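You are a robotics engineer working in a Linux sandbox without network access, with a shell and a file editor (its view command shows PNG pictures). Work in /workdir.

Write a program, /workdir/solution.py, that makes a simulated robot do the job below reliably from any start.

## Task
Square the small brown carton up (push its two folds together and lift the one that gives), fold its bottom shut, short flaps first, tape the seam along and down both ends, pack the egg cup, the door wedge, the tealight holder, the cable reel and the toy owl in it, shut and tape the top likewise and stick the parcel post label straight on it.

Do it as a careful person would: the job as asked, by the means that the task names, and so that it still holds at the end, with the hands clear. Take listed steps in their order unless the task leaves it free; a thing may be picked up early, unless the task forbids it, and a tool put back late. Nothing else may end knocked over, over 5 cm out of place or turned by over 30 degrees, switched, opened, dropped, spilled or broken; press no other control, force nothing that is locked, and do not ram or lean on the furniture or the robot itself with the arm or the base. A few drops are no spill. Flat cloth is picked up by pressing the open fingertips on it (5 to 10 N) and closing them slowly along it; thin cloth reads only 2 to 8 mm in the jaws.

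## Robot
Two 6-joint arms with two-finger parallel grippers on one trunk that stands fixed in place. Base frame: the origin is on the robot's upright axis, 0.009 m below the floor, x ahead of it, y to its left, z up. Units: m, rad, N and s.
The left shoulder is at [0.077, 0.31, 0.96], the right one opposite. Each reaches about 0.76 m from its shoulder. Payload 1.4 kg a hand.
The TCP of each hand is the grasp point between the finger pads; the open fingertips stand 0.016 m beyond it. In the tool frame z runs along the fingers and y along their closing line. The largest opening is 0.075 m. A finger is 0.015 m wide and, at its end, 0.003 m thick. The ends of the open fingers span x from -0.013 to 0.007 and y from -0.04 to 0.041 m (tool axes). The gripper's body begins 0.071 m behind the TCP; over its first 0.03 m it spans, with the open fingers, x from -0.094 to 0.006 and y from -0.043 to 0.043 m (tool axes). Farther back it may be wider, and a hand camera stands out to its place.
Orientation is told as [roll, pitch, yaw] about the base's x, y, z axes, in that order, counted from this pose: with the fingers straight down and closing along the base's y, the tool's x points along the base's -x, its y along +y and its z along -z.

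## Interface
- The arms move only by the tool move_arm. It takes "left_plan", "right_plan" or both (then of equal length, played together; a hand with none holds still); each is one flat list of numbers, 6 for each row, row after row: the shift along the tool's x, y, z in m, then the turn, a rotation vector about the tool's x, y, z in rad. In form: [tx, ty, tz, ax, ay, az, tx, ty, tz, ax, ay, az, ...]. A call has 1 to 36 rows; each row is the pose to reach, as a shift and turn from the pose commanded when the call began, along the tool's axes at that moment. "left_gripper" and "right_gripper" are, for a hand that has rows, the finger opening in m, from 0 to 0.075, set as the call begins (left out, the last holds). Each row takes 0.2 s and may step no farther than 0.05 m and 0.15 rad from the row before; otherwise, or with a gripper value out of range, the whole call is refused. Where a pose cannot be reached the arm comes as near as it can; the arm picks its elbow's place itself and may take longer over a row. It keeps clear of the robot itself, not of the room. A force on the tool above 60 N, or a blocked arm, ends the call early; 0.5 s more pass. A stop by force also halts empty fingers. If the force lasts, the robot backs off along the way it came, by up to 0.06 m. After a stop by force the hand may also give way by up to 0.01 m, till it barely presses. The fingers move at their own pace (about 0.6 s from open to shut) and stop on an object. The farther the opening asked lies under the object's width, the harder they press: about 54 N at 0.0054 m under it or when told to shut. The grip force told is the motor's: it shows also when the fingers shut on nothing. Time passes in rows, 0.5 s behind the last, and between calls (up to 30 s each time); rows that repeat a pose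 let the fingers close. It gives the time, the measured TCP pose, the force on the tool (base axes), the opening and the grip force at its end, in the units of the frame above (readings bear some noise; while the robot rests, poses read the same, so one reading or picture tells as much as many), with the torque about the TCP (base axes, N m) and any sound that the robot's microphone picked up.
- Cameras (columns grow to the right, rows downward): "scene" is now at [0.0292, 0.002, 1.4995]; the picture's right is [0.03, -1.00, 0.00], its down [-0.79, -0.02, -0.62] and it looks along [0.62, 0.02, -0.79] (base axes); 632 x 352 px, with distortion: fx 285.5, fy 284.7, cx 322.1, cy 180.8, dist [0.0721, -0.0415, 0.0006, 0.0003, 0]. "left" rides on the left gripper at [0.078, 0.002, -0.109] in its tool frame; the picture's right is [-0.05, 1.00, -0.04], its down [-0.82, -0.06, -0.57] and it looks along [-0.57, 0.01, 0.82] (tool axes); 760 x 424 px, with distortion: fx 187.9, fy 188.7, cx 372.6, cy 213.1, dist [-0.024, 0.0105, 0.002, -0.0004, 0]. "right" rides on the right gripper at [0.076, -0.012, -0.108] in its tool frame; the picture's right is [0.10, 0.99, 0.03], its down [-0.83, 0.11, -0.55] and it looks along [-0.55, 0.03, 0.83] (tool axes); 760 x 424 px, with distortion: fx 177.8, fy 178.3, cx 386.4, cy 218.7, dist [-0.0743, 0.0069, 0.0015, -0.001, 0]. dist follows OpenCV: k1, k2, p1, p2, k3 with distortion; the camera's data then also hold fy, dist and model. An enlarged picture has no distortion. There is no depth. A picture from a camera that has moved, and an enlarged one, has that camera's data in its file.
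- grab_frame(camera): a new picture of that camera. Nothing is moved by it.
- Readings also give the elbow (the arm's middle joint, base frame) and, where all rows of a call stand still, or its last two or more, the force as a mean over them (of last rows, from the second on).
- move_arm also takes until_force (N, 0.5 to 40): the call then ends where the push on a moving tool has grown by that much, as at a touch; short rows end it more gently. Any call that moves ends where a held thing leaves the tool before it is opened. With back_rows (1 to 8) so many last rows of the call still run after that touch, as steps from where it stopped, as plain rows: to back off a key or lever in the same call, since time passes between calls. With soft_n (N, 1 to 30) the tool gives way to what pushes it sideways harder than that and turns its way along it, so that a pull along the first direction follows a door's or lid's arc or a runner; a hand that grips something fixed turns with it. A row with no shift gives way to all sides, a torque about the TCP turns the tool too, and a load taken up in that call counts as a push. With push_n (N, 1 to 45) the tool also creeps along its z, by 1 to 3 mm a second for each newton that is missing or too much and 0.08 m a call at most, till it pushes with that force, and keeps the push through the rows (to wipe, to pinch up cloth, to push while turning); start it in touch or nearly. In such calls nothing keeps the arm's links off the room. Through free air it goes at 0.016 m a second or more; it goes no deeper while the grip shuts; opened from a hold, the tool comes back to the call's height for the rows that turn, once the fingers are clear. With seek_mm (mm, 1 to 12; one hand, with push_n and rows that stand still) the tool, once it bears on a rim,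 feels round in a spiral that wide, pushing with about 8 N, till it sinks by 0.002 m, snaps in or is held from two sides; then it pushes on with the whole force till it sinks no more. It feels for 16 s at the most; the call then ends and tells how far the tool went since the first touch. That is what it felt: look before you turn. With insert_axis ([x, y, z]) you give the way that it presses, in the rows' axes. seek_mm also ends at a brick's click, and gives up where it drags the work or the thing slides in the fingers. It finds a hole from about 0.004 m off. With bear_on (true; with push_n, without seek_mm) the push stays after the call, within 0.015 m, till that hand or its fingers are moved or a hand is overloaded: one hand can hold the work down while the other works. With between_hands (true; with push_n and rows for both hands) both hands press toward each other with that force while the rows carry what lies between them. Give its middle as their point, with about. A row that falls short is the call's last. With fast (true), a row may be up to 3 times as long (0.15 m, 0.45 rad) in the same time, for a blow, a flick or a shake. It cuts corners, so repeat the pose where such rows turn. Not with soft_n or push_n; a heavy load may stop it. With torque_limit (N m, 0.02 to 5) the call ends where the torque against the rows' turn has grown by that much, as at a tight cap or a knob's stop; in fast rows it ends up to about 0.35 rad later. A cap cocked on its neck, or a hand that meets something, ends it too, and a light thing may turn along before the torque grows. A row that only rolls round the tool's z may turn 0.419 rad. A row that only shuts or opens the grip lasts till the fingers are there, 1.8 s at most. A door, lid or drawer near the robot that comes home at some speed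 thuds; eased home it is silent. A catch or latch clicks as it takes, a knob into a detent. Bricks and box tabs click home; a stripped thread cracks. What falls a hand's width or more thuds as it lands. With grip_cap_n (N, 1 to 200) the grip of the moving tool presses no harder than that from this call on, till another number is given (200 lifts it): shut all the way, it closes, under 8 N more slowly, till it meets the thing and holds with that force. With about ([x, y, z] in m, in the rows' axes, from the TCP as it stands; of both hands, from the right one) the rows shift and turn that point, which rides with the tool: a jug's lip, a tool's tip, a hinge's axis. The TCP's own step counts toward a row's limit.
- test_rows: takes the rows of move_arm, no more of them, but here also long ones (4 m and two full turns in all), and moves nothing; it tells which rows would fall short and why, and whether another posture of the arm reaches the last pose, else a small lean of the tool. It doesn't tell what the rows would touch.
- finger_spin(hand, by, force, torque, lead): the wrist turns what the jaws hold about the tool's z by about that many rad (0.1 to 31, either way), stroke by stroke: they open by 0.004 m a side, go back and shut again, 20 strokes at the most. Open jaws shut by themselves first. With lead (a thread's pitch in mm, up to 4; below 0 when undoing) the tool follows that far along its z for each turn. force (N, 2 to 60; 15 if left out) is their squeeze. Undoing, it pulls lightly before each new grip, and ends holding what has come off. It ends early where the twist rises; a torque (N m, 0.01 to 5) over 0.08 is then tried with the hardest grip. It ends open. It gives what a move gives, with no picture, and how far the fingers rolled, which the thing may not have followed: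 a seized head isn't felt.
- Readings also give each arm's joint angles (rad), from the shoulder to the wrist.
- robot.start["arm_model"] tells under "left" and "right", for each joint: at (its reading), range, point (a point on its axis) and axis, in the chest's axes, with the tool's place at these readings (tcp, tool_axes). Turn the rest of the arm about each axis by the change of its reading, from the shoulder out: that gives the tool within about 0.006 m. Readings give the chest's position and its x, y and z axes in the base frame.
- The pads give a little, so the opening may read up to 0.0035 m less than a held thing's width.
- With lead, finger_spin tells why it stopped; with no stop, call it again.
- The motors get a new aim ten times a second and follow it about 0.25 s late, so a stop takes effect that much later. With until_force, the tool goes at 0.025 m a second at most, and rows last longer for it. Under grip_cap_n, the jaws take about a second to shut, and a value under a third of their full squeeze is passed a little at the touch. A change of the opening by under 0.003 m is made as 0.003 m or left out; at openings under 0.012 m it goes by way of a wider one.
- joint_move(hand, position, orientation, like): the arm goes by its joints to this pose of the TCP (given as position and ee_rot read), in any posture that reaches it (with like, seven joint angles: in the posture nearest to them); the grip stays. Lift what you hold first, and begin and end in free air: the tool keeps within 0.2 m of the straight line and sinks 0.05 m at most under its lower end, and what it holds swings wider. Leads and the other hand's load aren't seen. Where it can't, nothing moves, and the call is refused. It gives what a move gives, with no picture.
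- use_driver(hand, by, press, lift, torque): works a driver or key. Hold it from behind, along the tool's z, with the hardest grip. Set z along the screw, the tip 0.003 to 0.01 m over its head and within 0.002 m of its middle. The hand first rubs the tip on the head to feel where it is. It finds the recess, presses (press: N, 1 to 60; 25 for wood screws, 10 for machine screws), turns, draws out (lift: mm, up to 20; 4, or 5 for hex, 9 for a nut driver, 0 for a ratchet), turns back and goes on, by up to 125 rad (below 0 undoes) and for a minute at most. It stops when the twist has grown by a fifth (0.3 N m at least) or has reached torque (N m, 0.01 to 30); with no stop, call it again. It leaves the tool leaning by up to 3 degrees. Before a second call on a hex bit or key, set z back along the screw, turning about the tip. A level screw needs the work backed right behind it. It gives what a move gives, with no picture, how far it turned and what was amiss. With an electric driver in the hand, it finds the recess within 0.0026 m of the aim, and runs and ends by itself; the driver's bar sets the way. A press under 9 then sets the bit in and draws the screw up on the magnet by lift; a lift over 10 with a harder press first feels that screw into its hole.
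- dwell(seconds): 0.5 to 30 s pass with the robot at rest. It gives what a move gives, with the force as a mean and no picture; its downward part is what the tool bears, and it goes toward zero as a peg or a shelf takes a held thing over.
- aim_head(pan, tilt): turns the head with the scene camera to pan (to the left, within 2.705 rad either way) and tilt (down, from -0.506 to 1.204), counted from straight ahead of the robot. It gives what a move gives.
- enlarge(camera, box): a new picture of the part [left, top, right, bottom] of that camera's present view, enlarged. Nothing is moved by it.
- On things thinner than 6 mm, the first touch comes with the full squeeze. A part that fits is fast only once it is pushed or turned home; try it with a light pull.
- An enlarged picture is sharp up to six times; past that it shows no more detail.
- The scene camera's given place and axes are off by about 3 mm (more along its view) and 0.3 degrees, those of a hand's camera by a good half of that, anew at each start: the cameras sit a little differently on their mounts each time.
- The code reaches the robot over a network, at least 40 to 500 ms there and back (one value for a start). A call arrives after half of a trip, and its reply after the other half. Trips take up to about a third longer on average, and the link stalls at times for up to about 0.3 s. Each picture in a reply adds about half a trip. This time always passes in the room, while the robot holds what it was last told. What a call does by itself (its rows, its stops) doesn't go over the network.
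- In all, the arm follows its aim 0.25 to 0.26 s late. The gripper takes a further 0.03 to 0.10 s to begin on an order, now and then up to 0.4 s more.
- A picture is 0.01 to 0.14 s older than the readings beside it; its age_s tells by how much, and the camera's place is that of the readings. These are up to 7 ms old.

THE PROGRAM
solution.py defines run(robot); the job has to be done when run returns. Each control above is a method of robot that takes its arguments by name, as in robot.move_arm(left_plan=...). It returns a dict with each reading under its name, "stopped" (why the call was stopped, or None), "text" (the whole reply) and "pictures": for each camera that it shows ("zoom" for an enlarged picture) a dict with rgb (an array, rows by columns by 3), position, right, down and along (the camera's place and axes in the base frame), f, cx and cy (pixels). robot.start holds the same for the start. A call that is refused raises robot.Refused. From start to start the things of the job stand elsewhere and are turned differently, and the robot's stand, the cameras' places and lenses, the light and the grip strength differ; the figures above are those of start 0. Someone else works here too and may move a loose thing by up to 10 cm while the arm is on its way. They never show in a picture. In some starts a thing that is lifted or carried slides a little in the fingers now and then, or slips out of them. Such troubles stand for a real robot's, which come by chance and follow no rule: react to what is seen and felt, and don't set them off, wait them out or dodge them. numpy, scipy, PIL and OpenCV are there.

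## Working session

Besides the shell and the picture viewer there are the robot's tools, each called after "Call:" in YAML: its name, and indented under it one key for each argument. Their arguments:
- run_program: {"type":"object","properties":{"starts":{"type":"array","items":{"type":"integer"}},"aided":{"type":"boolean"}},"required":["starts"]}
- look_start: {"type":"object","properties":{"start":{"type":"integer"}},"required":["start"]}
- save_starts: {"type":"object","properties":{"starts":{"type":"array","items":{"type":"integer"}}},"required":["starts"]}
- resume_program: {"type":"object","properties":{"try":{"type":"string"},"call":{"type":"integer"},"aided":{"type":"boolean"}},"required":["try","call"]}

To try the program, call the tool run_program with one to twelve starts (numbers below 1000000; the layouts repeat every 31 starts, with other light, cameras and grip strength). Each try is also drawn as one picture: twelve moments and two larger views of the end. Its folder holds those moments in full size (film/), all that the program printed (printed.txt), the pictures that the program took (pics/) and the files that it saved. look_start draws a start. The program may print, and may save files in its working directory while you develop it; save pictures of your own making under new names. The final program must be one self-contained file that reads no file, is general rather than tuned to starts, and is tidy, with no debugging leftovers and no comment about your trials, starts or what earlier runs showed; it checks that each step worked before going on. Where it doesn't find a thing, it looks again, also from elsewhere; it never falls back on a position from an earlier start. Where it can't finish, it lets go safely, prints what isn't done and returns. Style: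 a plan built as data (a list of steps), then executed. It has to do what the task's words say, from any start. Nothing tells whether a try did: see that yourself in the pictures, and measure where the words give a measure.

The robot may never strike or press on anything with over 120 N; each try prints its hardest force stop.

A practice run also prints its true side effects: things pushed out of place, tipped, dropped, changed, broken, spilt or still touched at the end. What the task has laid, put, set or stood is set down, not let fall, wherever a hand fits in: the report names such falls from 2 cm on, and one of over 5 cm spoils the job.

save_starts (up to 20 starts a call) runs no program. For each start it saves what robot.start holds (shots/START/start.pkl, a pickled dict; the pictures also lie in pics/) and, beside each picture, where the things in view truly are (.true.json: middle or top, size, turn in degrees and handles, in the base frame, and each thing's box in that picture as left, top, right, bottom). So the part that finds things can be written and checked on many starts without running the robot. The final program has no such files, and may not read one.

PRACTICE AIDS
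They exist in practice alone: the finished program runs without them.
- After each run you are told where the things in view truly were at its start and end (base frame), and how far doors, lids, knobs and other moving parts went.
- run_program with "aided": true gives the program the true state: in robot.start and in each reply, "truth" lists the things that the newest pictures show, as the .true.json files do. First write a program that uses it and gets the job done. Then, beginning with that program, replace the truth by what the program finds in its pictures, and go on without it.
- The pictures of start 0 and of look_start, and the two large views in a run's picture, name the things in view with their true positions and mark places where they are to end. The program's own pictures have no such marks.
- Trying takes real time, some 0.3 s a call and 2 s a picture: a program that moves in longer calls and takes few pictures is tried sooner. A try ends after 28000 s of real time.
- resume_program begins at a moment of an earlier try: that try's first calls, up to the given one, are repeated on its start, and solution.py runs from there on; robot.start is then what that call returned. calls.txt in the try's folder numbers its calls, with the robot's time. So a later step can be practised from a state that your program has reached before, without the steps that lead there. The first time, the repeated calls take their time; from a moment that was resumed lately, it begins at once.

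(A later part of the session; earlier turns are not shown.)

```bash
cd /workdir && cat src/fold.py src/carry.py src/tape.py src/dev.py
```

```text
from handle import *  # LOCAL

# ---------------------------------------------------------------- folding the flaps


def part_way(way, place):
    k = min(int(place), len(way) - 2)
    return way[k].toward(way[k + 1], place - k)


def bend(bench, ways, leaders):
    """Plays the touches only as fast as the leading fingertips get on, keeping those on their arcs."""
    rig, last = bench.rig, len(ways['left']) - 1
    places = np.linspace(0, last, 10 * last + 1)
    arcs = {h: np.array([part_way(ways[h], place).at(TIP) for place in places]) for h in leaders}
    done, gain, offsets = 0.0, 1.0, {h: np.zeros(3) for h in ways}
    for _ in range(3 * last):
        goal, reached = min(done + 1.1, last), []
        rig.move({h: Aim(part_way(way, goal).moved(offsets[h]), np.clip(gain * part_way(way, min(done + 0.8, last)).force, -24, 24))
                  for h, way in ways.items()}, step=0.01, turn=0.09, rest=1)
        for h in leaders:
            misses = arcs[h] - rig.pose(h).at(TIP)
            k = norm(misses).argmin()
            offsets[h] = np.clip(offsets[h] + 0.8 * misses[k], -0.02, 0.02)
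            reached.append(places[k])
            state(bench, '%.1f %.1f gain %.2f %s' % (goal, places[k], gain, np.round(misses[k] * 1000)))  # DEV
        if goal == last and min(reached) > last - 0.35:
            return
        if min(reached) < goal - 0.3:
            gain = min(1.5, 1.1 * gain)
        done = min(reached)
    raise Failed('a flap does not give')


def lift_off(bench):
    """Takes both hands up and away from the carton and looks at it."""
    rig = bench.rig
    rig.move({h: [eased(rig.aim[h]), rig.aim[h].moved(0.07 * UP)] for h in HANDS}, step=0.015)
    rig.park()
    return bench.find_carton()


def folding(carton, side, force, along=0.0):
    """Touches that fold a flap level (the far one by its edge), those that back the opposite wall, and the scenes."""
    outward, pushes, backs, scenes = -carton.wall(side).R[:, 1], [], [], []
    for angle, share in zip(np.linspace(carton.flaps[1, side] / DEG, 90, 7), (0.15, 0.8, 1, 1, 1, 1, 1.3)):
        bent, slope = carton.folded({side: angle}), (max(angle, 42) if side == FAR else angle) * DEG
        point = bent.on_flap(side, 0, Carton.FLAP, along)[0] + 0.013 * leaning(outward, slope)
        pushes.append(Touch(point, share * force * leaning(outward, slope - 90 * DEG), side == FAR and angle < 50))
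        backs.append(Touch(*carton.on_wall(side ^ 1, 0.3 + share * force * math.cos(slope), 0.035, -along / 3)))
        scenes.append(bent.panels())
    return pushes, backs, scenes


def crease_short_flap(bench, side):
    rig, carton, hand = bench.rig, bench.carton, HANDS[side]
    pushes, backs, scenes = folding(carton, side, 4.0)
    ways = steer(rig, {hand: pushes, OTHER[hand]: backs}, scenes)
    take_hold(bench, ways)
    bench.expect(carton.folded({side: 47}), carton)
    bend(bench, ways, [hand])
    rig.move({h: [eased(way[-1]), eased(way[-1], 0.07 if h == hand else 0.025)] for h, way in ways.items()}, step=0.015)
    bench.find_carton()


def fold_short_flaps(bench, peak, seconds):
    """Card springs back, so both short flaps are bent well past level, to this peak, and held there."""
    rig = bench.rig
    set_carton(bench, bench.spot)
    for side in (LEFT_END, RIGHT_END):
        if bench.carton.flaps[1, side] < 30 * DEG:
            crease_short_flap(bench, side)
    carton = bench.carton

    def bent(angle):
        return carton.folded({LEFT_END: angle, RIGHT_END: angle})

    cartons = [bent(angle) for angle in np.linspace(min(carton.flaps[1, :2].min() / DEG, 60), peak, 7)]
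    ways = steer(rig, {hand: [Touch(*c.on_flap(side, min(4, 1 + 1.5 * k))) for k, c in enumerate(cartons)]
                       for side, hand in enumerate(HANDS)}, [c.panels() for c in cartons])
    take_hold(bench, ways)
    bench.expect(bent(90), carton)
    bend(bench, ways, HANDS)
    rig.wait(seconds)
    state(bench, 'held')  # DEV
    rig.move({h: [eased(aim, 0.004) for aim in ways[h][:1:-1]] for h in HANDS}, step=0.012)
    require(lift_off(bench).flaps[1, :2].min() > 70 * DEG, 'the short flaps have sprung back')


def fold_long_flaps(bench, peak, seconds):
    """The right hand draws the far flap in and pins it while the left one folds the near flap."""
    if bench.attempt and bench.carton.flaps[1, NEAR] < 20 * DEG:
        fold_short_flaps(bench, peak + 4 * bench.attempt, seconds)
    set_carton(bench, bench.spot, ACROSS, 0.035)
    rig, carton = bench.rig, bench.carton
    drawn, backed, before = folding(carton, FAR, 6.3, -0.03)
    pushed, backs, after = folding(carton.folded({FAR: 90}), NEAR, 5.5, -0.01)
    pinned = [Touch(drawn[-1].point, 0.5 * back.force - 22 * UP) for back in backs]
    left, right = steer(rig, {'left': backed + pushed, 'right': drawn + pinned}, before + after).values()
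    take_hold(bench, {'left': left, 'right': right})
    bench.expect(carton.folded({FAR: 52}), carton.folded({FAR: 25}), carton)
    bend(bench, {'left': left[:7], 'right': right[:7]}, ['right'])
    rig.move({'left': [eased(left[6], 0.025), eased(left[7], 0.025)], 'right': right[7]}, step=0.012)
    rig.true_up('left')
    bench.expect(carton.folded({FAR: 52, NEAR: 52}), carton.folded({FAR: 52, NEAR: 25}), *bench.shapes)
    bend(bench, {'left': left[7:], 'right': right[7:]}, ['left'])
    rig.wait(30)
    require(lift_off(bench).flaps[1, 2:].min() > 40 * DEG, 'the long flaps have sprung back')
from fold import *  # LOCAL

# ---------------------------------------------------------------- taking things up and laying them down


def take_up(bench, hand, name, find, grip, width, squeeze):
    """Comes over a thing, looks once more from there, and lifts it. grip(thing) is the hand's pose on what find() gave."""
    rig, pose, opening = bench.rig, grip(find()), min(0.075, width + 0.03)
    rig.travel(hand, pose.moved(0.07 * UP), opening)
    planned, pose = pose, grip(find(hand))
    log('hover', name, np.round((pose.p - planned.p) * 1000), '%.1f' % (pose.angle_to(planned) / DEG))  # DEV
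    require(norm(pose.p - planned.p) < 0.02 and pose.angle_to(planned) < 20 * DEG, 'the %s has been moved' % name)
    rig.move({hand: pose.moved(0.04 * UP)}, step=0.015)
    rig.true_up(hand)
    rig.move({hand: pose}, step=0.012, rest=1)
    rig.grip(hand, 0, 7, grip_cap_n=squeeze)
    log('take', hand, name, rig.width(hand), '%.4f' % width, np.round((rig.pose(hand).p - pose.p) * 1000))  # DEV
    if abs(rig.width(hand) - width) > 0.3 * width:
        rig.grip(hand, opening)
        raise Failed('the %s is not in the hand' % name)
    bench.hold(hand, name, pose)
    rig.move({hand: pose.moved(0.07 * UP)}, step=0.015, rest=1)


def lay_down(bench, hand, pose):
    """Sets what the hand holds down on the table, with the hand in this pose."""
    rig = bench.rig
    rig.travel(hand, pose.moved(0.05 * UP))
    bench.confirm_load(hand)
    rig.move({hand: pose.moved(-0.003 * UP)}, step=0.008, rest=1)
    bench.let_go(hand, pose)
    rig.move({hand: pose.moved(-0.002 * UP)}, rest=2)
    rig.grip(hand, min(0.075, rig.width(hand) + 0.035))
    rig.move({hand: pose.moved(0.075 * UP)}, step=0.015)
from carry import *  # LOCAL

# ---------------------------------------------------------------- taping

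ROLLER, ROLLER_RADIUS = vec(0.235, -0.033, 0), 0.0125
TAPING = Pose([0.03, 0, -0.006], axes(leaning(AHEAD, 5 * DEG), AHEAD))


def carrying(lean, roll=0):
    return Pose(TAPING.p, rot(AHEAD, roll * DEG) @ axes(leaning(AHEAD, lean * DEG), -AHEAD))


def take_gun(bench, grasp):
    take_up(bench, 'right', 'tape gun', bench.find_gun, lambda gun: gun * grasp, 0.023, 200)


def move_gun(bench, place):
    gun = bench.find_gun()
    options = {(lean, roll): abs(lean - 10) / 100 + abs(roll) / 15 for lean in range(0, 46, 5) for roll in range(-24, 25, 8)}
    best, _ = choose(bench.rig, 'right', options, lambda *o: [(end * carrying(*o)).moved(z * UP) for end in (gun, place) for z in (0, 0.07)],
                     0.05, None, ('tape gun', 'table', 'arm'))
    take_gun(bench, carrying(*best))
    lay_down(bench, 'right', place * carrying(*best))
    bench.rig.park()
    gun = bench.find_gun()
    require(norm(gun.p - place.p) < 0.025 and gun.angle_to(place) < 10 * DEG, 'the tape gun is not where it was laid')


def gun_place(bench, grasps, left_limit):
    """A place for the gun, right of this limit, where the hand can take it in these grasps; gives its cost too."""
    def place(x, y, yaw):
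        return level_pose(x, y, bench.level + GUN_HEIGHT, yaw * DEG)

    def unfit(gun):
        inset = bench.table.local(gun.at([(0.057, 0, 0), (0.129, 0.0265, 0), (0.15, 0, 0)]))[:, :2].min()
        leftmost = max(box.corners()[:, 1].max() for box in gun_boxes(gun))
        return 20 * shortfall(inset, 0.075) + 10 * shortfall(left_limit - leftmost, 0.09) + abs(bearing(gun.R[:, 0]) + 2) / 10

    options = itertools.product(np.arange(0.28, 0.6, 0.02), np.arange(-0.76, -0.48, 0.02), range(-130, -40, 8))
    best, cost = choose(bench.rig, 'right', {option: unfit(place(*option)) for option in options},
                        lambda *o: [(place(*o) * grasp).moved(z * UP) for grasp in grasps for z in (0, 0.07)],
                        0.05, None, ('tape gun', 'table', 'carton', 'arm'))
    return place(*best), cost


def lay_gun_aside(bench):
    """Clears the flat carton's right fold, if possible with the gun lying ready for taping."""
    limit = bench.squaring_spot[1] - 0.26
    place, cost = gun_place(bench, [TAPING, carrying(15)], limit)
    bench.gun_rest = place if cost < 1.5 else None
    move_gun(bench, bench.gun_rest or gun_place(bench, [carrying(25)], limit)[0])


def lay_gun_ready(bench):
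    if bench.gun_rest is None:
        place = gun_place(bench, [TAPING, carrying(15)], bench.packing_spot[1] - 0.12)[0]
        move_gun(bench, place)
        bench.gun_rest = place


def put_gun_back(bench):
    rig = bench.rig
    rig.obstacles['its place'] = gun_boxes(bench.gun_home)
    spot = bench.free_spot(bench.carton.pose.p, 0.16, 0.11, ['carton'])
    del rig.obstacles['its place']
    set_carton(bench, spot, bearing(bench.carton.pose.R[:, 0]))
    rig.park()
    move_gun(bench, bench.gun_home)


def lay_strip(bench):
    """The left hand holds the flaps shut while the gun rolls up the right end and along the seam, past its middle."""
    rig, lid = bench.rig, bench.carton.lid()
    way = -lid.R[:, 0]
    wall = -Carton.LENGTH / 2 - Carton.BOARD - ROLLER_RADIUS

    def holding(height, force, turn, tilt):
        toward = rot(UP, turn * DEG) @ -way
        return Aim(fingertips(lid.at(-0.085, 0, height), leaning(toward, tilt * DEG), -toward), -force * UP)

    def rolling(along, height, lean, push=0.0, press=0.0):
        axle = np.cross(UP, way)
        x = rot(axle, lean * DEG) @ -UP
        R = np.column_stack([x, np.cross(axle, x), axle])
        gun = Pose(lid.at(-along, 0, height) - R @ ROLLER, R)
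        return Aim(gun * TAPING, push * way - press * UP, TAPING.local(ROLLER))

    def roll(*aims):
        rig.move({'right': list(aims)}, step=0.008, turn=0.06, rest=2)
        state(bench, np.round(lid.local((rig.pose('right') * TAPING.inv()).at(ROLLER)), 4))  # DEV

    hold, _ = choose(rig, 'left', {(turn, tilt): abs(turn) / 60 + abs(tilt - 40) / 50 for turn in (0, 10, 20, 30) for tilt in (35, 45, 55, 65)},
                     lambda *o: [holding(0.075, 0, *o), holding(0, 0, *o)], 0.06, None, ('carton', 'arm'))
    bring(rig, {'left': holding(0.075, 0, *hold), 'right': rolling(wall - 0.025, -0.06, -25)}, {'left': 0.06, 'right': None})
    bench.confirm_carton()
    bench.confirm_load('right')
    stages = [(0.045, 0), (0.03, 10), (0.002, 18), (0.002, 24)] if bench.carton.flaps[1, NEAR] < 80 * DEG else [(0.002, 0), (0.002, 22)]
    rig.move({'left': [holding(*stage, *hold) for stage in stages]}, step=0.01, rest=1)
    state(bench, ('holding', np.round(lid.local(rig.pose('left').at(TIP)), 4)))  # DEV
    require(lid.local(rig.pose('left').at(TIP))[2] < 0.025, 'the flaps do not go down')
    bench.expect(bench.carton.folded(dict.fromkeys(range(4), 90)), bench.carton)
    roll(rolling(wall, -0.06, -25), rolling(wall, -0.06, -25, 4))
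    roll(rolling(wall, -0.01, -25, 4), rolling(wall + 0.003, 0.005, -25, 2), rolling(wall + 0.01, 0.02, -20), rolling(-0.104, 0.018, -10))
    roll(rolling(-0.104, ROLLER_RADIUS, 0), rolling(-0.104, ROLLER_RADIUS, 0, 0, 7), rolling(0.03, ROLLER_RADIUS, 0, 1, 7))
    roll(rolling(0.03, 0.03, -5), rolling(0.01, 0.145, -25))
    rig.move({'left': [holding(0.002, 0, *hold), holding(0.07, 0, *hold)]}, step=0.012)


def tape_end(bench):
    """Tapes the right end and its half of the seam, and looks at the strip through the right hand's camera."""
    rig = bench.rig
    set_carton(bench, bench.spot, ACROSS, 0.035)
    rig.park()
    take_gun(bench, TAPING)
    lay_strip(bench)
    rig.park('left')
    lay_down(bench, 'right', bench.gun_rest * TAPING)
    carton = bench.find_carton()
    lid = carton.lid()
    seam = lid.at([(x, 0, 0) for x in np.linspace(0, 0.1, 6)])
    end = lid.at([(Carton.LENGTH / 2 + Carton.BOARD, 0, -z) for z in (0.015, 0.025, 0.035)])
    view = bench.hand_view('right', np.vstack([seam, end]), unit(lid.R[:, 0] + UP), carton.panels())
    rig.park()
    for name, points in (('seam', seam), ('end', end)):
        require(taped_share(view, bench.level, points, lid.R[:, 1]) > 0.65, 'the tape has not stuck to the ' + name)
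# ---- development aids (not part of the final program) ----
import pickle, json, time, glob, os
np.set_printoptions(precision=4, suppress=True, linewidth=170)
Pose.__repr__ = lambda s: '[%.4f %.4f %.4f | %.1f %.1f %.1f]' % (*s.p, *np.degrees(to_rpy(s.R)))
_LOG = open('log.txt', 'w')
_STD = ('clock', 'left_', 'right_', 'chest', 'head pan', 'left joints allow', 'right joints allow')
_call0 = Rig.call
def log(*a):
    print(*a, file=_LOG); _LOG.flush()
def _short(n): return n.replace('small brown carton ', '').replace('small brown ', '')
def _call(self, name, **k):
    if not hasattr(self, 'n'):
        self.n = 0; self.T = {_short(t['name']): dict(t, n=0) for t in self.robot.start.get('truth', [])}
    self.n += 1
    try:
        r = _call0(self, name, **k)
    except Exception as e:
        log('#%d %s REFUSED %s' % (self.n, name, e)); raise
    extra = [l for l in r['text'].split('\n') if not l.startswith(_STD)] if name not in ('enlarge', 'grab_frame') else []
    opts = {a: (round(b, 4) if isinstance(b, float) else b) for a, b in k.items() if not a.endswith('_plan') and a not in ('position', 'orientation', 'like')}
    s = '#%d %s t=%s %s' % (self.n, name, r.get('clock'), opts or '')
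    if name not in ('enlarge', 'grab_frame') and 'left_position' in r:
        for h in HANDS:
            if h + '_plan' in k or k.get('hand') == h or name == 'dwell':
                s += '\n     %s %s F%s w%.4f' % (h[0], self.pose(h), r[h + '_wrist_force'], self.width(h))
    if extra: s += '\n     !! ' + ' | '.join(extra)
    log(s)
    for t in r.get('truth', []): self.T[_short(t['name'])] = dict(t, n=self.n)
    rec = {a: b for a, b in r.items() if a != 'pictures'}
    rec['name'] = name; rec['args'] = k; rec['n'] = self.n
    rec['cams'] = {c: {a: b for a, b in p.items() if a != 'rgb'} for c, p in r.get('pictures', {}).items()}
    rec['offset'] = {h: self.offset[h].copy() for h in HANDS}
    rec['sent'] = {h: (self.sent[h].p, self.sent[h].R) for h in HANDS}
    with open('rec.pkl', 'ab') as f: pickle.dump(rec, f)
    return r
Rig.call = _call
def truth0(robot):
    return {_short(t['name']): dict(t, n=0) for t in robot.start.get('truth', [])}
def zoom_at(g, cam, P, half, v=None):
    v = v or g.look(cam)
    c = v.project(np.asarray(P, float))
    hw = half; hh = half * v.h / v.w
    c = np.clip(c, [hw, hh], [v.w - hw, v.h - hh])
    return g.look(cam, [c[0] - hw, c[1] - hh, c[0] + hw, c[1] + hh])
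def angles(g):
    return ' '.join('%s:%s%s' % (''.join(w[0] for w in n.split()), int(t['now']), '' if t['n'] >= g.n - 3 else '?') for n, t in sorted(g.T.items()) if 'now' in t)
def _plain(o):
    if isinstance(o, dict): return {k: _plain(v) for k, v in o.items() if k != 'pictures'}
    if isinstance(o, (list, tuple)): return type(o)(_plain(v) for v in o)
    if type(o).__name__ in globals() and hasattr(o, '__dict__') and not isinstance(o, type):
        return {'__cls__': type(o).__name__, **{k: _plain(v) for k, v in o.__dict__.items() if k not in ('robot','rgb','shades','warm')}}
    return o
def _live(o):
    if isinstance(o, dict):
        d = {k: _live(v) for k, v in o.items() if k != '__cls__'}
        if '__cls__' not in o: return d
        x = object.__new__(globals()[o['__cls__']]); x.__dict__.update(d); return x
    if isinstance(o, (list, tuple)): return type(o)(_live(v) for v in o)
    return o
def checkpoint(g, state, tag=''):
    """state: anything; g is stored in it or beside it"""
    pickle.dump(_plain(state), open('ck_%d.pkl' % g.n, 'wb')); log('== CHECKPOINT', g.n, tag)
def restore(run, n):
    d = glob.glob('/workdir/runs/%s*' % run if 'start' not in run else '/workdir/runs/' + run)[0]
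    k = max(k for k in (int(f.split('ck_')[1][:-4]) for f in glob.glob(d + '/ck_*')) if k <= n)
    state = _live(pickle.load(open(d + '/ck_%d.pkl' % k, 'rb'))); g = getattr(state, 'rig', state)
    with open(d + '/rec.pkl', 'rb') as f:
        while g.n < n:
            r = pickle.load(f)
            if r['n'] <= k: continue
            g.n = r['n']
            if 'left_position' in r: g.now = r
            for t in r.get('truth', []): g.T[_short(t['name'])] = dict(t, n=g.n)
            for h in HANDS:
                if h + '_plan' in r['args']:
                    w = r['args'][h + '_plan'][-6:]; g.aim[h] = Aim(g.pose(h))
                    g.sent[h] = g.reading(h) if r['stopped'] or 'out of reach' in r['text'] else Pose(*r['sent'][h]) * Pose(w[:3], rotv(w[3:]))
    return state
def state(b,tag=''):
    g=b.rig; c=g.T.get('carton'); log('>>',tag,*[np.round(g.force(h),1) for h in HANDS],*((c['centre'],c['yaw'],c['tilt'],angles(g)) if c else ()))
def compare(b,first=False):
    g=b.rig; t=g.T.get('carton'); c=b.carton
    if not t: return
    if first: g.bias=c.pose.p-(vec(*t['centre'])+0.075*heading(t['yaw']*DEG)+[0,0,.0043]); log('bias',np.round(g.bias*1000,1))
    else: log('  true',np.round((c.pose.p-g.bias-t['centre'])*1000),t['yaw'],t['tilt'],angles(g))
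def true_item(b,name):
    t=b.rig.T.get(name); return t and (np.round(b.carton.pose.local(t['centre']+b.rig.bias),3),t['tilt'])
def begin_step(b,name):
    log('=====',name,'attempt',b.attempt,'call',getattr(b.rig,'n',0),'t',b.rig.now['clock'],'cpu %.0f'%time.process_time())
    if b.attempt==0 and hasattr(b.rig,'n') and name!='let go':
        b.index+=1; pickle.dump(_plain(b),open('ck_%d.pkl'%b.rig.n,'wb'))
    if b.index>=STOP or b.fails>=FAILS: raise SystemExit
def failed_step(b,trouble):
    log('XXXXX',trouble,'call',b.rig.n); b.fails+=1
    if b.carton: b.view_of(b.carton.pose.p,.42); state(b)
_require=require
def require(ok,trouble):
    if not ok and any(s in trouble for s in SOFT): log('SOFT',trouble)
    else: _require(ok,trouble)
def dev_begin(b,plan):
    b.index=b.fails=0
    if RESUME:
        robot=b.rig.robot; b=restore(*RESUME); b.rig.robot=robot; del plan[:b.index]; b.index-=1; b.fails=0
    return b
def log_choice(hand,o,cost,costs):
    import sys; f=sys._getframe(2); n=f.f_code.co_name
    if n!='plan_label' and f.f_back.f_code.co_name not in('pass_over','<dictcomp>'): log('choose',n,hand[0],np.round(o,2).tolist(),'%.2f'%cost,np.round(costs,1) if cost>1 else '')
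```

```bash
cd /workdir && cat src/pack.py src/label.py src/find.py
```

```text
from tape import *  # LOCAL

# ---------------------------------------------------------------- packing

# Where each thing goes on the carton's floor, the tilt at which the hand fits in with it there,
# and how high over its foot the fingertips can still hold it, which keeps them off the tray's rim.
SLOTS = {'egg cup': (0.005, -0.008, 0, 0.014), 'door wedge': (0.053, 0.034, 30, 0.013), 'tealight holder': (-0.056, -0.034, 32, 0.008),
         'cable reel': (0.058, -0.032, 32, 0.012), 'toy owl': (-0.04, 0.038, 22, 0.011)}


def gripping(item, yaw, tilt, roll=0, height=0.009, along=0.0):
    """The hand on a thing from above, tilted toward its camera's side, which faces this yaw in the thing's axes."""
    side = item.pose.R @ heading(yaw * DEG)
    R = rot(side, roll * DEG) @ axes(leaning(-side, tilt * DEG), side)
    height = max(height, 0.003 + abs(R[2, 1]) * (item.half[1] + 0.015))
    return Pose(item.pose.at(along, 0, height - 0.016 * R[2, 2] - item.half[2]), R)


def grip_yaws(bench, name, item):
    """The sides that a thing can be taken from, each with how little room the fingertips have there."""
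    yaws, others = {}, [box for other, box in bench.items.items() if other != name]
    for yaw in (0, 180) if item.half[0] > 1.5 * item.half[1] else range(0, 360, 15):
        tips = item.pose.at(np.outer((-1, 1), (item.half[1] + 0.014) * heading((yaw + 90) * DEG)))
        gaps = [np.maximum(box.distance(tips), norm((tips - box.pose.p)[:, :2]) - box.half[0]).min() for box in others]
        gaps.append(abs((bench.tray.half - np.abs(bench.tray.pose.local(tips)))[:, :2].min()) if bench.tray.distance(item.pose.p) > 0.03
                    else max(0, (bench.tray.half - np.abs(bench.tray.pose.local(tips)))[:, :2].min()))
        yaws[yaw] = min(shortfall(min(gaps), 0.012), 2)
    return yaws, others


def grip_for_packing(bench, name, item):
    """The right hand's best side for a thing, at the tilt that it is packed with, and its cost."""
    tilt, (yaws, others) = SLOTS[name][2], grip_yaws(bench, name, item)
    return choose(bench.rig, 'right', {(yaw, tilt): cost for yaw, cost in yaws.items()},
                  lambda *o: [gripping(item, *o), gripping(item, *o).moved(0.07 * UP)], 0.075, [others] * 2, ('table', 'tray', 'arm', *ITEMS))


def take_item(bench, hand, name, *grip):
    take_up(bench, hand, name, lambda hand=None: bench.find_item(name, hand), lambda item: gripping(item, *grip),
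            2 * bench.items[name].half[1], 14)


def pass_over(bench, name):
    """The left hand sets a thing down where the right one reaches it."""
    rig, item = bench.rig, bench.items[name]
    yaws, others = grip_yaws(bench, name, item)
    spot = bench.free_spot(bench.packing_spot + (0.01, 0.22), 0.07, 0.06, [name])
    hold = SLOTS[name][3], 0.8 * (item.half[1] - item.half[0])

    def set_down(turn):
        return Box(level_pose(*spot, bench.level + item.half[2], turn * DEG), item.half)

    def best(options, pose):
        return choose(rig, 'left', options, lambda *o: [pose(*o), pose(*o).moved(0.07 * UP)], 0.075,
                      [others + rig.obstacles['table'] + [bench.tray]] * 2, ('table', 'tray', 'arm', *ITEMS))[0]

    grip = best({(yaw, tilt, roll, *hold): abs(tilt - 15) / 100 + abs(roll) / 30 + yaws[yaw]
                 for yaw in yaws for tilt in range(-20, 56, 6) for roll in range(-40, 41, 10)}, lambda *o: gripping(item, *o))
    turn, = best({(turn - grip[0],): grip_for_packing(bench, name, set_down(turn))[1] for turn in range(45, 256, 15)},
                 lambda turn: gripping(set_down(turn), *grip))
    take_item(bench, 'left', name, *grip)
    lay_down(bench, 'left', gripping(set_down(turn), *grip))
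    rig.park()


def way_in(bench, pose):
    """Poses that lead down to this one in the carton, keeping the hand off its flaps as far as there is room."""
    rig, carton = bench.rig, bench.carton
    middles, radii = rig.balls('right', rig.arm['right'].inverse([pose])[0][0])
    local, inner = carton.pose.local(middles), vec(Carton.LENGTH, Carton.WIDTH) / 2
    way = []
    for lift, margins in ((0.2, (.03, .03)), (0.16, (.03, .03)), (0.125, (.02, .03)), (0.09, (.02, .02)), (0.06, (.02, .01))):
        low = local[:, 2] - radii + min(lift, 0.16) < Carton.HEIGHT / 2 + Carton.FLAP + 0.02
        least = margins - inner - (local[low, :2] - radii[low, None]).min(0)
        most = inner - margins - (local[low, :2] + radii[low, None]).max(0)
        shift = np.where(least < most, np.clip(0, least, most), (least + most) / 2)
        way.append(pose.moved(carton.pose.R @ np.r_[shift, lift]))
    return way + [pose.moved(0.045 * UP), pose.moved(-0.003 * UP)]


def put_in(bench, name):
    rig, carton, half = bench.rig, bench.carton, bench.items[name].half
    x, y, tilt, _ = SLOTS[name]
    slot = Box(Pose(np.r_[carton.pose.at(x, y, 0)[:2], bench.level + 0.008 + half[2]], carton.lid().R), half)
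    way = way_in(bench, gripping(slot, 180 * (x > 0), tilt).turned(carton.pose.R[:, 0], 4.5 * y))
    rig.travel('right', way[0])
    bench.confirm_carton()
    bench.confirm_load('right')
    gone = way[:1]
    try:
        for pose in way[1:]:
            rig.move({'right': pose}, step=0.012, rest=1)
            state(bench, np.round((rig.pose('right').p - pose.p) * 1000))  # DEV
            require(rig.pose('right').p[2] < pose.p[2] + 0.018, 'the hand has caught on the carton')
            gone.append(pose)
        rig.grip('right', min(0.075, rig.width('right') + 0.012))
        bench.let_go('right', way[-1])
    finally:
        rig.move({'right': gone[::-1]}, step=0.015)


def is_packed(bench, name):
    """Whether the right hand's camera sees the thing in the carton."""
    carton = bench.carton
    floor = carton.pose.at([(x, y, -0.02) for x in (-0.07, 0, 0.07) for y in (-0.04, 0.04)])
    view = bench.hand_view('right', floor, UP, carton.panels())
    bench.rig.park()
    found = patches(view, opened(coloured(view, bench.level, ITEMS[name][0]), 3), floor[0, 2], 0.0003, 0.008)
    log('packed?', name, [(np.round(carton.pose.local(p.pose.p)[:2], 3), round(p.area, 4)) for p in found], true_item(bench, name))  # DEV
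    return any(np.all(np.abs(carton.pose.local(patch.pose.p)[:2]) < (0.115, 0.08)) for patch in found)


def pack(bench, name):
    if not (bench.attempt and is_packed(bench, name)):
        set_carton(bench, bench.packing_spot, ACROSS, 0.035)
        bench.rig.park()
        grip, cost = grip_for_packing(bench, name, bench.find_item(name))
        if cost > 0.6:
            pass_over(bench, name)
            grip, cost = grip_for_packing(bench, name, bench.find_item(name))
        take_item(bench, 'right', name, *grip)
        bench.find_carton()
        put_in(bench, name)
        require(is_packed(bench, name), 'the %s is not to be seen in the carton' % name)
    del bench.items[name]
    bench.rig.obstacles.pop(name, None)
    bench.find_carton()
from pack import *  # LOCAL

# ---------------------------------------------------------------- the label

LABEL_BITE = 0.014


def label_grip(label, side, slant, pitch, slope=0):
    """The hand on the label's end, which it bends up by pitch, while the label rises by slope from its other end."""
    point = label.at(LABEL_LENGTH / 2, 0, 0) - (LABEL_LENGTH - LABEL_BITE) * leaning(label.R[:, 0], (90 - slope) * DEG)
    R = label.R @ rot(LEFT, pitch * DEG) @ rot(UP, slant * DEG)
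    return fingertips(point, R[:, 0], side * R[:, 1])


def label_place(lid, end, flap):
    return lid * Pose([0, 0.033 * flap, 0], rot(UP, end * DEG))


def plan_label(bench, label, turns):
    """The hand, grip, place and turn of the carton that suit both taking the label and laying it."""
    rig, lid, plans = bench.rig, bench.carton.lid(), []
    for hand, side, slant in itertools.product(HANDS, (1, -1), (0, -20, 20, -40, 40)):
        def taking(pitch):
            pose = label_grip(label, side, slant, pitch)
            return [pose.moved(-0.035 * label.R[:, 0]), pose, label_grip(label, side, slant, pitch, 50).moved(0.04 * UP)]

        def laying(pitch, end, flap, turn):
            place = label_place(lid.turned(UP, turn * DEG), end, flap)
            pose = label_grip(place, side, slant, pitch, 5)
            return [label_grip(place, side, slant, pitch, pitch + 15).moved(0.03 * UP), pose, pose.back(0.04)]

        take, first = choose(rig, hand, {(pitch,): pitch / 100 for pitch in (4, 12, 20, 28, 36)}, taking, 0.036,
                             [rig.obstacles['feeder']] * 3, ('feeder', 'arm'))
        options = {(pitch, end, flap, turn): pitch / 100 + (flap > 0) / 10 + (turn != 0) * 5
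                   for pitch, end, flap, turn in itertools.product((22, 32, 42), (0, 180), (-1, 1), turns)
                   if rig.arm[hand].side * heading(bearing(lid.R[:, 0]) + (turn + end) * DEG)[1] > -0.2}
        lay, second = choose(rig, hand, options, laying, 0.015, None, ('carton', 'arm'))
        plans.append((first + second + abs(slant) / 150, hand, (side, slant), take[0], lay))
    log('label plan', min(plans))  # DEV
    return min(plans)[1:]


def peel_label(bench, hand, *grip):
    rig, label = bench.rig, bench.label
    pose = label_grip(label, *grip)
    rig.travel(hand, pose.moved(-0.035 * label.R[:, 0]), 0.036)
    seen = bench.see_label() or label
    require(norm(seen.p - label.p) < 0.015, 'the label has been moved')
    rig.true_up(hand)
    rig.move({hand: pose}, step=0.01, rest=1)
    rig.grip(hand, 0, 6, grip_cap_n=30)
    rig.move({hand: [label_grip(label, *grip, slope) for slope in (15, 30, 50)]}, step=0.006)
    rig.move({hand: rig.aim[hand].moved(0.04 * UP)}, step=0.006, rest=1)
    bench.load[hand] = 'label'
    rig.held[hand] = np.c_[rig.aim[hand].local([label.at(u, v, 0.097 - u) for u in (0.045, 0.015) for v in (-0.02, 0.02)]), [0.025] * 4]


def dabs(aims):
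    """Presses on one spot after another; wiping would drag the carton along."""
    return [row for aim in aims for row in (eased(aim, 0.012), eased(aim), aim, aim, aim, eased(aim), eased(aim, 0.012))]


def lay_label(bench, hand, grip, pitch, end, flap):
    """Lays the label on, free end first; the other hand presses it down and pins it while the fingers draw out."""
    rig, presser, place = bench.rig, OTHER[hand], label_place(bench.carton.lid(), end, flap)
    rig.travel(hand, label_grip(place, *grip, pitch, pitch + 15).moved(0.03 * UP))
    if bench.see_label():
        bench.load[hand] = rig.held[hand] = None
        raise Failed('the label has stayed on its feeder')
    bench.confirm_carton()
    rig.true_up(hand)
    rig.held[hand] = None
    rig.move({hand: [label_grip(place, *grip, pitch, slope) for slope in np.linspace(pitch + 15, 4, 5)]}, step=0.006, rest=1)
    spots = [Touch(place.at(u, 0, 0), -8 * UP) for u in np.linspace(0.05, -0.05, 8)]
    aims = steer(rig, {presser: spots[:5]}, [bench.carton.panels()] * 5)[presser]
    bring(rig, {presser: eased(aims[0], 0.025)})
    rig.move({presser: dabs(aims)[:-2] + [Aim(aims[-1], -20 * UP)]}, step=0.008, rest=1)
    rig.grip(hand, 0.012)
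    bench.load[hand] = None
    rig.move({hand: rig.aim[hand].back(0.05)}, step=0.004, rest=1)
    rig.park(hand)
    rest = [Aim(aims[-1].moved(spot.point - spots[4].point), spot.force) for spot in spots[4:]]
    rig.move({presser: dabs(rest)[4:] + [eased(rest[-1], 0.04)]}, step=0.008)
    rig.park()


def label_on_lid(bench):
    lid = bench.find_carton().lid()
    label = see_label(bench.view_of(lid.p, 0.25), bench.level, lid.p[2], lid.R[:, 0])
    return lid.inv() * label if label and norm(label.p - lid.p) < 0.09 else None


def stick_label(bench):
    if not (bench.attempt and 'label' not in bench.load.values() and label_on_lid(bench)):
        if 'label' not in bench.load.values():
            turn = plan_label(bench, bench.find_label(), range(-90, 90, 15))[-1][-1]
            set_carton(bench, bench.spot, bearing(bench.carton.pose.R[:, 0]) + turn * DEG, 0.03)
            bench.rig.park()
            bench.find_carton()
            hand, grip, pitch, lay = plan_label(bench, bench.find_label(), [0])
            bench.label_plan = hand, grip, *lay[:3]
            peel_label(bench, hand, *grip, pitch)
        lay_label(bench, *bench.label_plan)
    label = label_on_lid(bench)
    log('label on lid', label)  # DEV
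    require(label and abs(bearing(label.R[:, 0])) < 10 * DEG, 'the label does not lie straight on the carton')
from see import *  # LOCAL

# ---------------------------------------------------------------- finding things in pictures

# A colour: its hue, how far from that it may be (degrees), and its least saturation.
CARD, YELLOW, GREEN = (38, 27, 0.16), (48, 17, 0.52), (132, 25, 0.25)
BLUE, PURPLE, PINK, ANY_COLOUR = (215, 24, 0.3), (278, 28, 0.2), (337, 27, 0.12), (0, 181, 0.2)


def shades(view, level):
    """Hue, saturation and brightness, with the table taken for grey."""
    if not hasattr(view, 'shades'):
        rgb, grey = cv2.GaussianBlur(view.rgb.astype(np.float32), (0, 0), 0.7), table_colour(view, level)
        view.shades = cv2.cvtColor(np.minimum(rgb / grey, 255 / grey.max()).astype(np.float32), cv2.COLOR_RGB2HSV)
    return view.shades


def coloured(view, level, colour):
    hue, saturation, brightness = np.moveaxis(shades(view, level), -1, 0)
    return (np.abs(wrap(hue - colour[0], 360)) < colour[1]) & (saturation > colour[2]) & (saturation * brightness > 0.18)


def white(view, level):
    _, saturation, brightness = np.moveaxis(shades(view, level), -1, 0)
    return (saturation < 0.15) & (brightness > min(1.6, 0.35 + 0.65 * np.percentile(brightness, 99.5)))


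def opened(mask, size, operation=cv2.MORPH_OPEN):
    disc = cv2.getStructuringElement(cv2.MORPH_ELLIPSE, (int(size) | 1,) * 2)
    return cv2.morphologyEx(mask.astype(np.uint8), operation, disc)


def bridged(mask, size):
    return opened(mask, size, cv2.MORPH_CLOSE)


def millimetre(view, level):
    """About how many pixels a millimetre on the table takes up."""
    return view.K[0, 0] / (view.pose.p[2] - level) / 1200


class Patch:
    """A connected part of a mask: the pixels of its hull, and its place and area if it lies at this height."""

    def __init__(self, view, contour, height):
        self.pixels = cv2.convexHull(contour)[:, 0].astype(float)
        self.points = view.on_level(self.pixels, height)
        middle, self.size, angle = cv2.minAreaRect(self.points[:, :2].astype(np.float32))
        self.pose = Pose([*middle, height], rot(UP, (angle + 90 * (self.size[1] > self.size[0])) * DEG))
        self.area = cv2.contourArea(view.on_level(contour[:, 0], height)[:, :2].astype(np.float32))


def patches(view, mask, height, least, most=1.0):
    contours = cv2.findContours(mask.astype(np.uint8), cv2.RETR_EXTERNAL, cv2.CHAIN_APPROX_SIMPLE)[0]
    found = [Patch(view, c, height) for c in contours if cv2.contourArea(c) > 25 and (view.rays(c[:, 0])[:, 2] < -0.1).all()]
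    return [patch for patch in found if least < patch.area < most]


def fit_hulls(view, seen, model, spreads):
    """Varies model(x), which gives points for each patch, till their hulls match; gives x and the misfit in m."""
    ways = np.array([heading(a)[:2] for a in np.arange(32) * math.pi / 16])
    reaches = [(patch.pixels @ ways.T).max(0) for patch in seen]
    x = np.zeros(len(spreads))
    for _ in range(2):
        parts = model(x * spreads)
        outermost = np.vstack([part[(view.project(part) @ ways.T).argmax(0)] for part in parts])
        visible = view.shows(outermost) & ~hidden(view, outermost)
        scale = np.mean(view.pose.local(outermost)[:, 2]) / view.K[0, 0]

        def misses(x):
            gaps = np.concatenate([(view.project(part) @ ways.T).max(0) - r for part, r in zip(model(x * spreads), reaches)])
            return scale * np.where(visible, gaps, np.minimum(gaps, 0))

        x = least_squares(lambda x: np.r_[misses(x) / 0.0015, x], x, loss='soft_l1').x
    return x * spreads, np.abs(misses(x)).mean() + 0.01 * (visible.mean() < 0.4)


def ring(radius, z, count=24):
    return np.array([radius * heading(a) + z * UP for a in np.arange(count) * 2 * math.pi / count])


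def level_pose(x, y, z, yaw):
    return Pose([x, y, z], rot(UP, yaw))


def trace(view, image, points):
    """A picture's values at these points, and zero where it doesn't show them."""
    return sample(image, view.project(points)) * view.shows(points)


def see_table(view, level):
    """The table's near right corner, with x across the table; its wooden edging is warmer than its top."""
    warm = cv2.GaussianBlur(shades(view, level)[..., 1] * coloured(view, level, (34, 35, 0)), (0, 0), 0.7)

    def edging(points, inward):
        return np.clip(trace(view, warm, points - 0.004 * inward) - trace(view, warm, points + 0.012 * inward), -0.05, 0.1).mean(-1) \
            - np.minimum(trace(view, warm, points + 0.03 * inward), 0.1).mean(-1) / 2

    fronts = [level_pose(x, -0.2, level, yaw) for x in np.arange(0.12, 0.5, 0.003) for yaw in np.arange(-25, 25, 0.4) * DEG]
    places, turns = np.array([f.p for f in fronts])[:, None], np.array([f.R for f in fronts])[:, None]
    front = fronts[edging(places + turns[..., 1] * np.linspace(-0.5, 0.7, 80)[:, None], turns[..., 0]).argmax()]
    rights = np.arange(-0.9, -0.4, 0.002)
    scores = edging(front.at([[(x, y, 0) for x in np.linspace(0.02, 0.7, 60)] for y in rights]), front.R[:, 1])
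    return front * Pose(rights[scores.argmax()] * LEFT)


def silhouette(view, boxes, shrink):
    mask = np.zeros((view.h // shrink, view.w // shrink), np.float32)
    for box in boxes:
        corners = (16 * ((view.project(box.corners()) + 0.5) / shrink - 0.5)).astype(np.int32)
        cv2.fillConvexPoly(mask, cv2.convexHull(corners), 1.0, shift=4)
    return mask


def card_votes(view, level, others, shrink):
    """A small picture: 1 on cardboard, -1 on the table and 0 where the arms, these boxes or bright things are."""
    size = (view.w // shrink, view.h // shrink)
    votes = np.where(coloured(view, level, CARD), 1, (coloured(view, level, ANY_COLOUR) | white(view, level)) - 1)
    votes = cv2.resize(votes[:size[1] * shrink].astype(np.float32), size, interpolation=cv2.INTER_AREA)
    pixels = (np.indices(size).T.reshape(-1, 2) + 0.5) * shrink
    return votes * ~hidden(view, view.on_level(pixels, level)).reshape(votes.shape) * (1 - silhouette(view, others, shrink))


def search_carton(view, level, votes, shrink, carton, turns):
    """Slides the carton's silhouette over the picture at each turn; gives the carton that covers most cardboard."""
    found, rim = [], len(votes) // 2
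    for turn in turns:
        pose = carton.pose.turned(UP, turn * DEG)
        for _ in range(2):
            scores = cv2.matchTemplate(np.pad(votes, rim, constant_values=-0.2), silhouette(view, carton.at(pose).panels(), shrink), cv2.TM_CCORR)
            _, score, _, shift = cv2.minMaxLoc(scores)
            pose = Pose(view.on_level(view.project(pose.p) + shrink * (vec(*shift) - rim), pose.p[2]), pose.R)
        found.append((score * (1 - abs(turn) / 3000), turn, pose))
    return carton.at(max(found)[2])


def fit_carton(view, level, carton):
    """The carton near this one that fits the picture best, and the share of its silhouette that fits."""
    def model(x):
        pose = Pose(carton.pose.p + vec(*x[:2], 0), rotv(x[2:5]) @ carton.pose.R)
        return Carton(pose, carton.corner + x[5], carton.flaps + x[6:].reshape(2, 4)).resting(level)

    loose = np.r_[1.5, np.abs(carton.flaps.ravel() - 90 * DEG) > 0.1] * (carton.corner > 5 * DEG)
    x, share = fit_outline([view], level, lambda x: model(x).panels(), np.r_[.02, .02, .01, .01, .15, 0.1 * loose + 0.001],
                           (0.07, 0.04, 0.02, 0.01, 0.005))
    return model(x), share


def see_carton(view, level, others, shapes):
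    """The carton in whichever of these shapes fits best; the first is tried where it is before all are sought."""
    votes = card_votes(view, level, others, 4)

    def fitted(shape):
        carton, share = fit_carton(view, level, shape)
        inside = silhouette(view, carton.panels(), 4)
        around = cv2.dilate(inside, np.ones((15, 15))) - inside
        wrong = (inside * (votes < -0.6)).sum() + (around * opened(votes > 0.6, 5)).sum()
        cover = 1 - wrong / max(1, (inside * (votes != 0)).sum())
        log('carton', carton.pose.p, 'yaw %.1f corner %.1f' % (bearing(carton.pose.R[:, 0]) / DEG, carton.corner / DEG), np.round(carton.flaps / DEG).ravel(), 'share %.2f cover %.2f' % (share, cover), 'off', np.round((carton.pose.p - shapes[0].pose.p) * 1000))  # DEV
        return min(share / 0.35, (cover - 0.7) / 0.2), carton

    best = fitted(shapes[0])
    if best[0] < 1.25:
        sought = [fitted(search_carton(view, level, votes, 4, shape, range(-90, 90, 10))) for shape in shapes]
        best = max([best] + sought, key=lambda fit: fit[0])
    return best[1] if best[0] > 1 else None


def flat_carton(x, y, level, yaw):
    along = heading(yaw)
    return Carton(Pose([x, y, level + 0.0061], np.column_stack([along, -UP, np.cross(UP, along)])))


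def see_level(view, carton, level):
    """The table's height, from how large the flat carton looks, and that carton."""
    def model(x):
        place = view.on_level(view.project(carton.pose.p), carton.pose.p[2] + x[2]) + vec(*x[:2], 0)
        return flat_carton(*place[:2], level + x[2], bearing(carton.pose.R[:, 0]) + x[3])

    x, share = fit_outline([view], level, lambda x: model(x).panels(), vec(.02, .02, .03, .1), (0.06, 0.03, 0.012, 0.006, 0.004))
    return (level + x[2], model(x)) if share > 0.6 else None


def turned_part(*rings):
    return np.vstack([ring(*r) for r in rings])


# Each thing's colour and the points of its hull, from the middle of its foot.
ITEMS = {'egg cup': (YELLOW, turned_part((.02, 0), (.023, .042))),
         'door wedge': (BLUE, vec(*[(x, y, z) for x, z in ((-.04, 0), (-.04, .032), (.04, 0), (.04, .003)) for y in (-.017, .017)])),
         'tealight holder': (PINK, turned_part((.024, 0), (.0275, .012), (.0225, .031))),
         'cable reel': (GREEN, turned_part((.026, 0), (.026, .026))),
         'toy owl': (PURPLE, turned_part((.014, .003), (.02, .014), (.02, .024), (.016, .034), (.008, .041)))}


def see_item(view, level, name, floor):
    """A box round the thing; floor(point) gives the height that it would stand at, or None where it cannot be."""
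    colour, hull = ITEMS[name]
    half, fits = np.ptp(hull, axis=0) / 2, []
    long = int(half[0] > 1.5 * half[1])
    masks = [bridged(opened(coloured(view, level, colour + vec(0, 0, more)), 3), 12 * millimetre(view, level)) for more in (0, 0.12)]
    for patch in (patch for mask in masks for patch in patches(view, mask, level + half[2], 0.0004, 0.008)):
        foot = floor(patch.pose.p)
        for turn in () if foot is None else (0, math.pi)[:1 + long]:
            def pose(x):
                return level_pose(*patch.pose.p[:2] + x[:2], foot, long * (bearing(patch.pose.R[:, 0]) + turn + x[2]))

            x, misfit = fit_hulls(view, [patch], lambda x: [pose(x).at(hull * (1 + x[3]))], vec(.03, .03, 1, .03))
            fits.append((misfit + 0.02 * abs(x[3]), Box(pose(x) * Pose(half * UP), half * (1 + x[3]))))
    misfit, box = min(fits, key=lambda fit: fit[0], default=(1, None))
    log('item', name, box and box.pose.p, '%.4f' % misfit)  # DEV
    return box if misfit < 0.009 else None


# The gun's axes: the origin in its handle, x toward its roller and z along its roll's axle.
HANDLE = np.vstack([Box(Pose([0.005, 0, 0.002]), (0.063, 0.0095, 0.0155)).corners(), ring(0.009, -0.027) + 0.057 * AHEAD])
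HUB = ring(0.0357, 0.028) + vec(0.127, 0.0265, 0)
GUN_BALLS = np.array([[x, 0, 0, .021] for x in (-.045, -.015, .015, .05)] +
                     [[.129 + .028 * math.cos(a), .0265 + .028 * math.sin(a), 0, .033] for a in np.arange(6) * math.pi / 3] +
                     [[.19, -.015, -.005, .026], [.225, -.025, .012, .02], [.225, -.025, -.012, .02]])
GUN_HEIGHT, GUN_WEIGHT = 0.029, 5.2


def gun_boxes(gun):
    return [Box(gun * Pose([.005, 0, 0]), (.066, .013, .018)), Box(gun * Pose([.125, .0265, 0]), (.057, .053, .029)),
            Box(gun * Pose([.21, -.015, 0]), (.04, .032, .029))]


def see_gun(view, level):
    """The lying gun, by its blue handle and the blue hub in its roll."""
    blue, fits = patches(view, opened(coloured(view, level, BLUE), 3), level + 0.05, 0.0012, 0.012), []
    for hub, handle in itertools.permutations(blue, 2):
        roll = hub.pose.p + ring(0.044, 0)
        if 0.08 < norm(hub.pose.p - handle.pose.p) < 0.18 and trace(view, coloured(view, level, CARD).astype(np.uint8), roll).mean() > 0.4:
            def pose(x):
                return level_pose(*handle.pose.p[:2] + x[:2], level + GUN_HEIGHT, bearing(hub.pose.p - handle.pose.p) - 0.2 + x[2])

            x, misfit = fit_hulls(view, [handle, hub], lambda x: [pose(x).at(HANDLE), pose(x).at(HUB)], vec(.05, .05, .5))
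            fits.append((misfit, pose(x)))
    misfit, gun = min(fits, key=lambda fit: fit[0], default=(1, None))
    log('gun', gun, '%.4f' % misfit)  # DEV
    return gun if misfit < 0.006 else None


# The label's axes: the origin in its middle, x from the end that is pinched to the other and z out of its print.
LABEL_LENGTH, LABEL_WIDTH, FEEDER_HEIGHT = 0.114, 0.076, 0.075
LABEL_HULL = np.vstack([ring(0.006, 0) + corner for corner in Box(Pose(np.zeros(3)), (0.051, 0.032, 0)).corners()[::2]])


def paper(view, level, height, least, most):
    """White patches with their print filled in and thin spurs taken off."""
    mask = bridged(white(view, level), 4 * millimetre(view, level))
    cv2.drawContours(mask, cv2.findContours(mask, cv2.RETR_EXTERNAL, cv2.CHAIN_APPROX_SIMPLE)[0], -1, 1, -1)
    return patches(view, opened(mask, 12 * millimetre(view, level)), height, least, most)


def see_label(view, level, height, ahead=AHEAD):
    """The label lying level at about this height, with its x more or less this way."""
    fits = []
    for patch in paper(view, level, height, 0.005, 0.012):
        def pose(x):
            return level_pose(*patch.pose.p + x[:3], bearing(patch.pose.R[:, 0] * np.sign(patch.pose.R[:, 0] @ ahead)) + x[3])

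        x, misfit = fit_hulls(view, [patch], lambda x: [pose(x).at(LABEL_HULL)], vec(.02, .02, .002, .3))
        fits.append((misfit, pose(x)))
    misfit, label = min(fits, key=lambda fit: fit[0], default=(1, None))
    log('label', label, '%.4f' % misfit)  # DEV
    return label if misfit < 0.005 else None


def see_leaflet(view, level):
    """A box round the leaflet on its stand."""
    corners = vec(*[(x, y, z) for x, z in ((0, 0), (0.12, 0.265)) for y in (-0.21, 0.21)])
    for patch in paper(view, level, level, 0.08, 2):
        if patch.pose.p[0] > 0.6:
            def pose(x):
                return level_pose(patch.points[:, 0].min() + x[0], patch.pose.p[1] + x[1], level, x[2])

            x, misfit = fit_hulls(view, [patch], lambda x: [pose(x).at(corners)], vec(.2, .2, .5))
            log('leaflet', pose(x), '%.4f' % misfit)  # DEV
            if misfit < 0.04:
                return Box(pose(x) * Pose([0.06, 0, 0.133], rot(LEFT, 24 * DEG)), (0.008, 0.215, 0.15))
    return None


def see_tray(view, level, middle):
    """A box round the tray, whose rim is a thin light line."""
    _, saturation, brightness = np.moveaxis(shades(view, level), -1, 0)
    rim = np.minimum(cv2.morphologyEx(brightness, cv2.MORPH_TOPHAT, np.ones((11, 11))), 0.2) * (saturation < 0.15)
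    rim, along = cv2.GaussianBlur(rim, (0, 0), 3), np.linspace(-0.9, 0.9, 12)
    outline = vec(0.112, 0.083, 0.015) * [p for a in along for side in (-1, 1) for p in ((a, side, 1), (side, a, 1))]
    places = np.array([(middle[0] + x, middle[1] + y, level) for x in np.arange(-.06, .061, .004) for y in np.arange(-.06, .061, .004)])
    yaws = np.arange(0, 180, 2) * DEG
    scores = np.array([trace(view, rim, places[:, None] + outline @ rot(UP, yaw).T).mean(1) for yaw in yaws])
    i, j = np.unravel_index(scores.argmax(), scores.shape)
    return Box(Pose(places[j] + 0.008 * UP, rot(UP, yaws[i])), (0.114, 0.085, 0.008))


def taped_share(view, level, points, across):
    """At how many of these points on the carton there is tape, which is of a deeper colour than the card beside it."""
    saturation = cv2.GaussianBlur(shades(view, level)[..., 1], (0, 0), 1.5)
    on, beside = (trace(view, saturation, points[:, None] + vec(*offsets)[:, None] * across)
                  for offsets in ((-0.006, 0.006), (-0.06, 0.06)))
    log('tape', np.round(on.min(1) - beside.min(1), 2))  # DEV
    return (on.min(1) - beside.min(1) > 0.1).mean()
```

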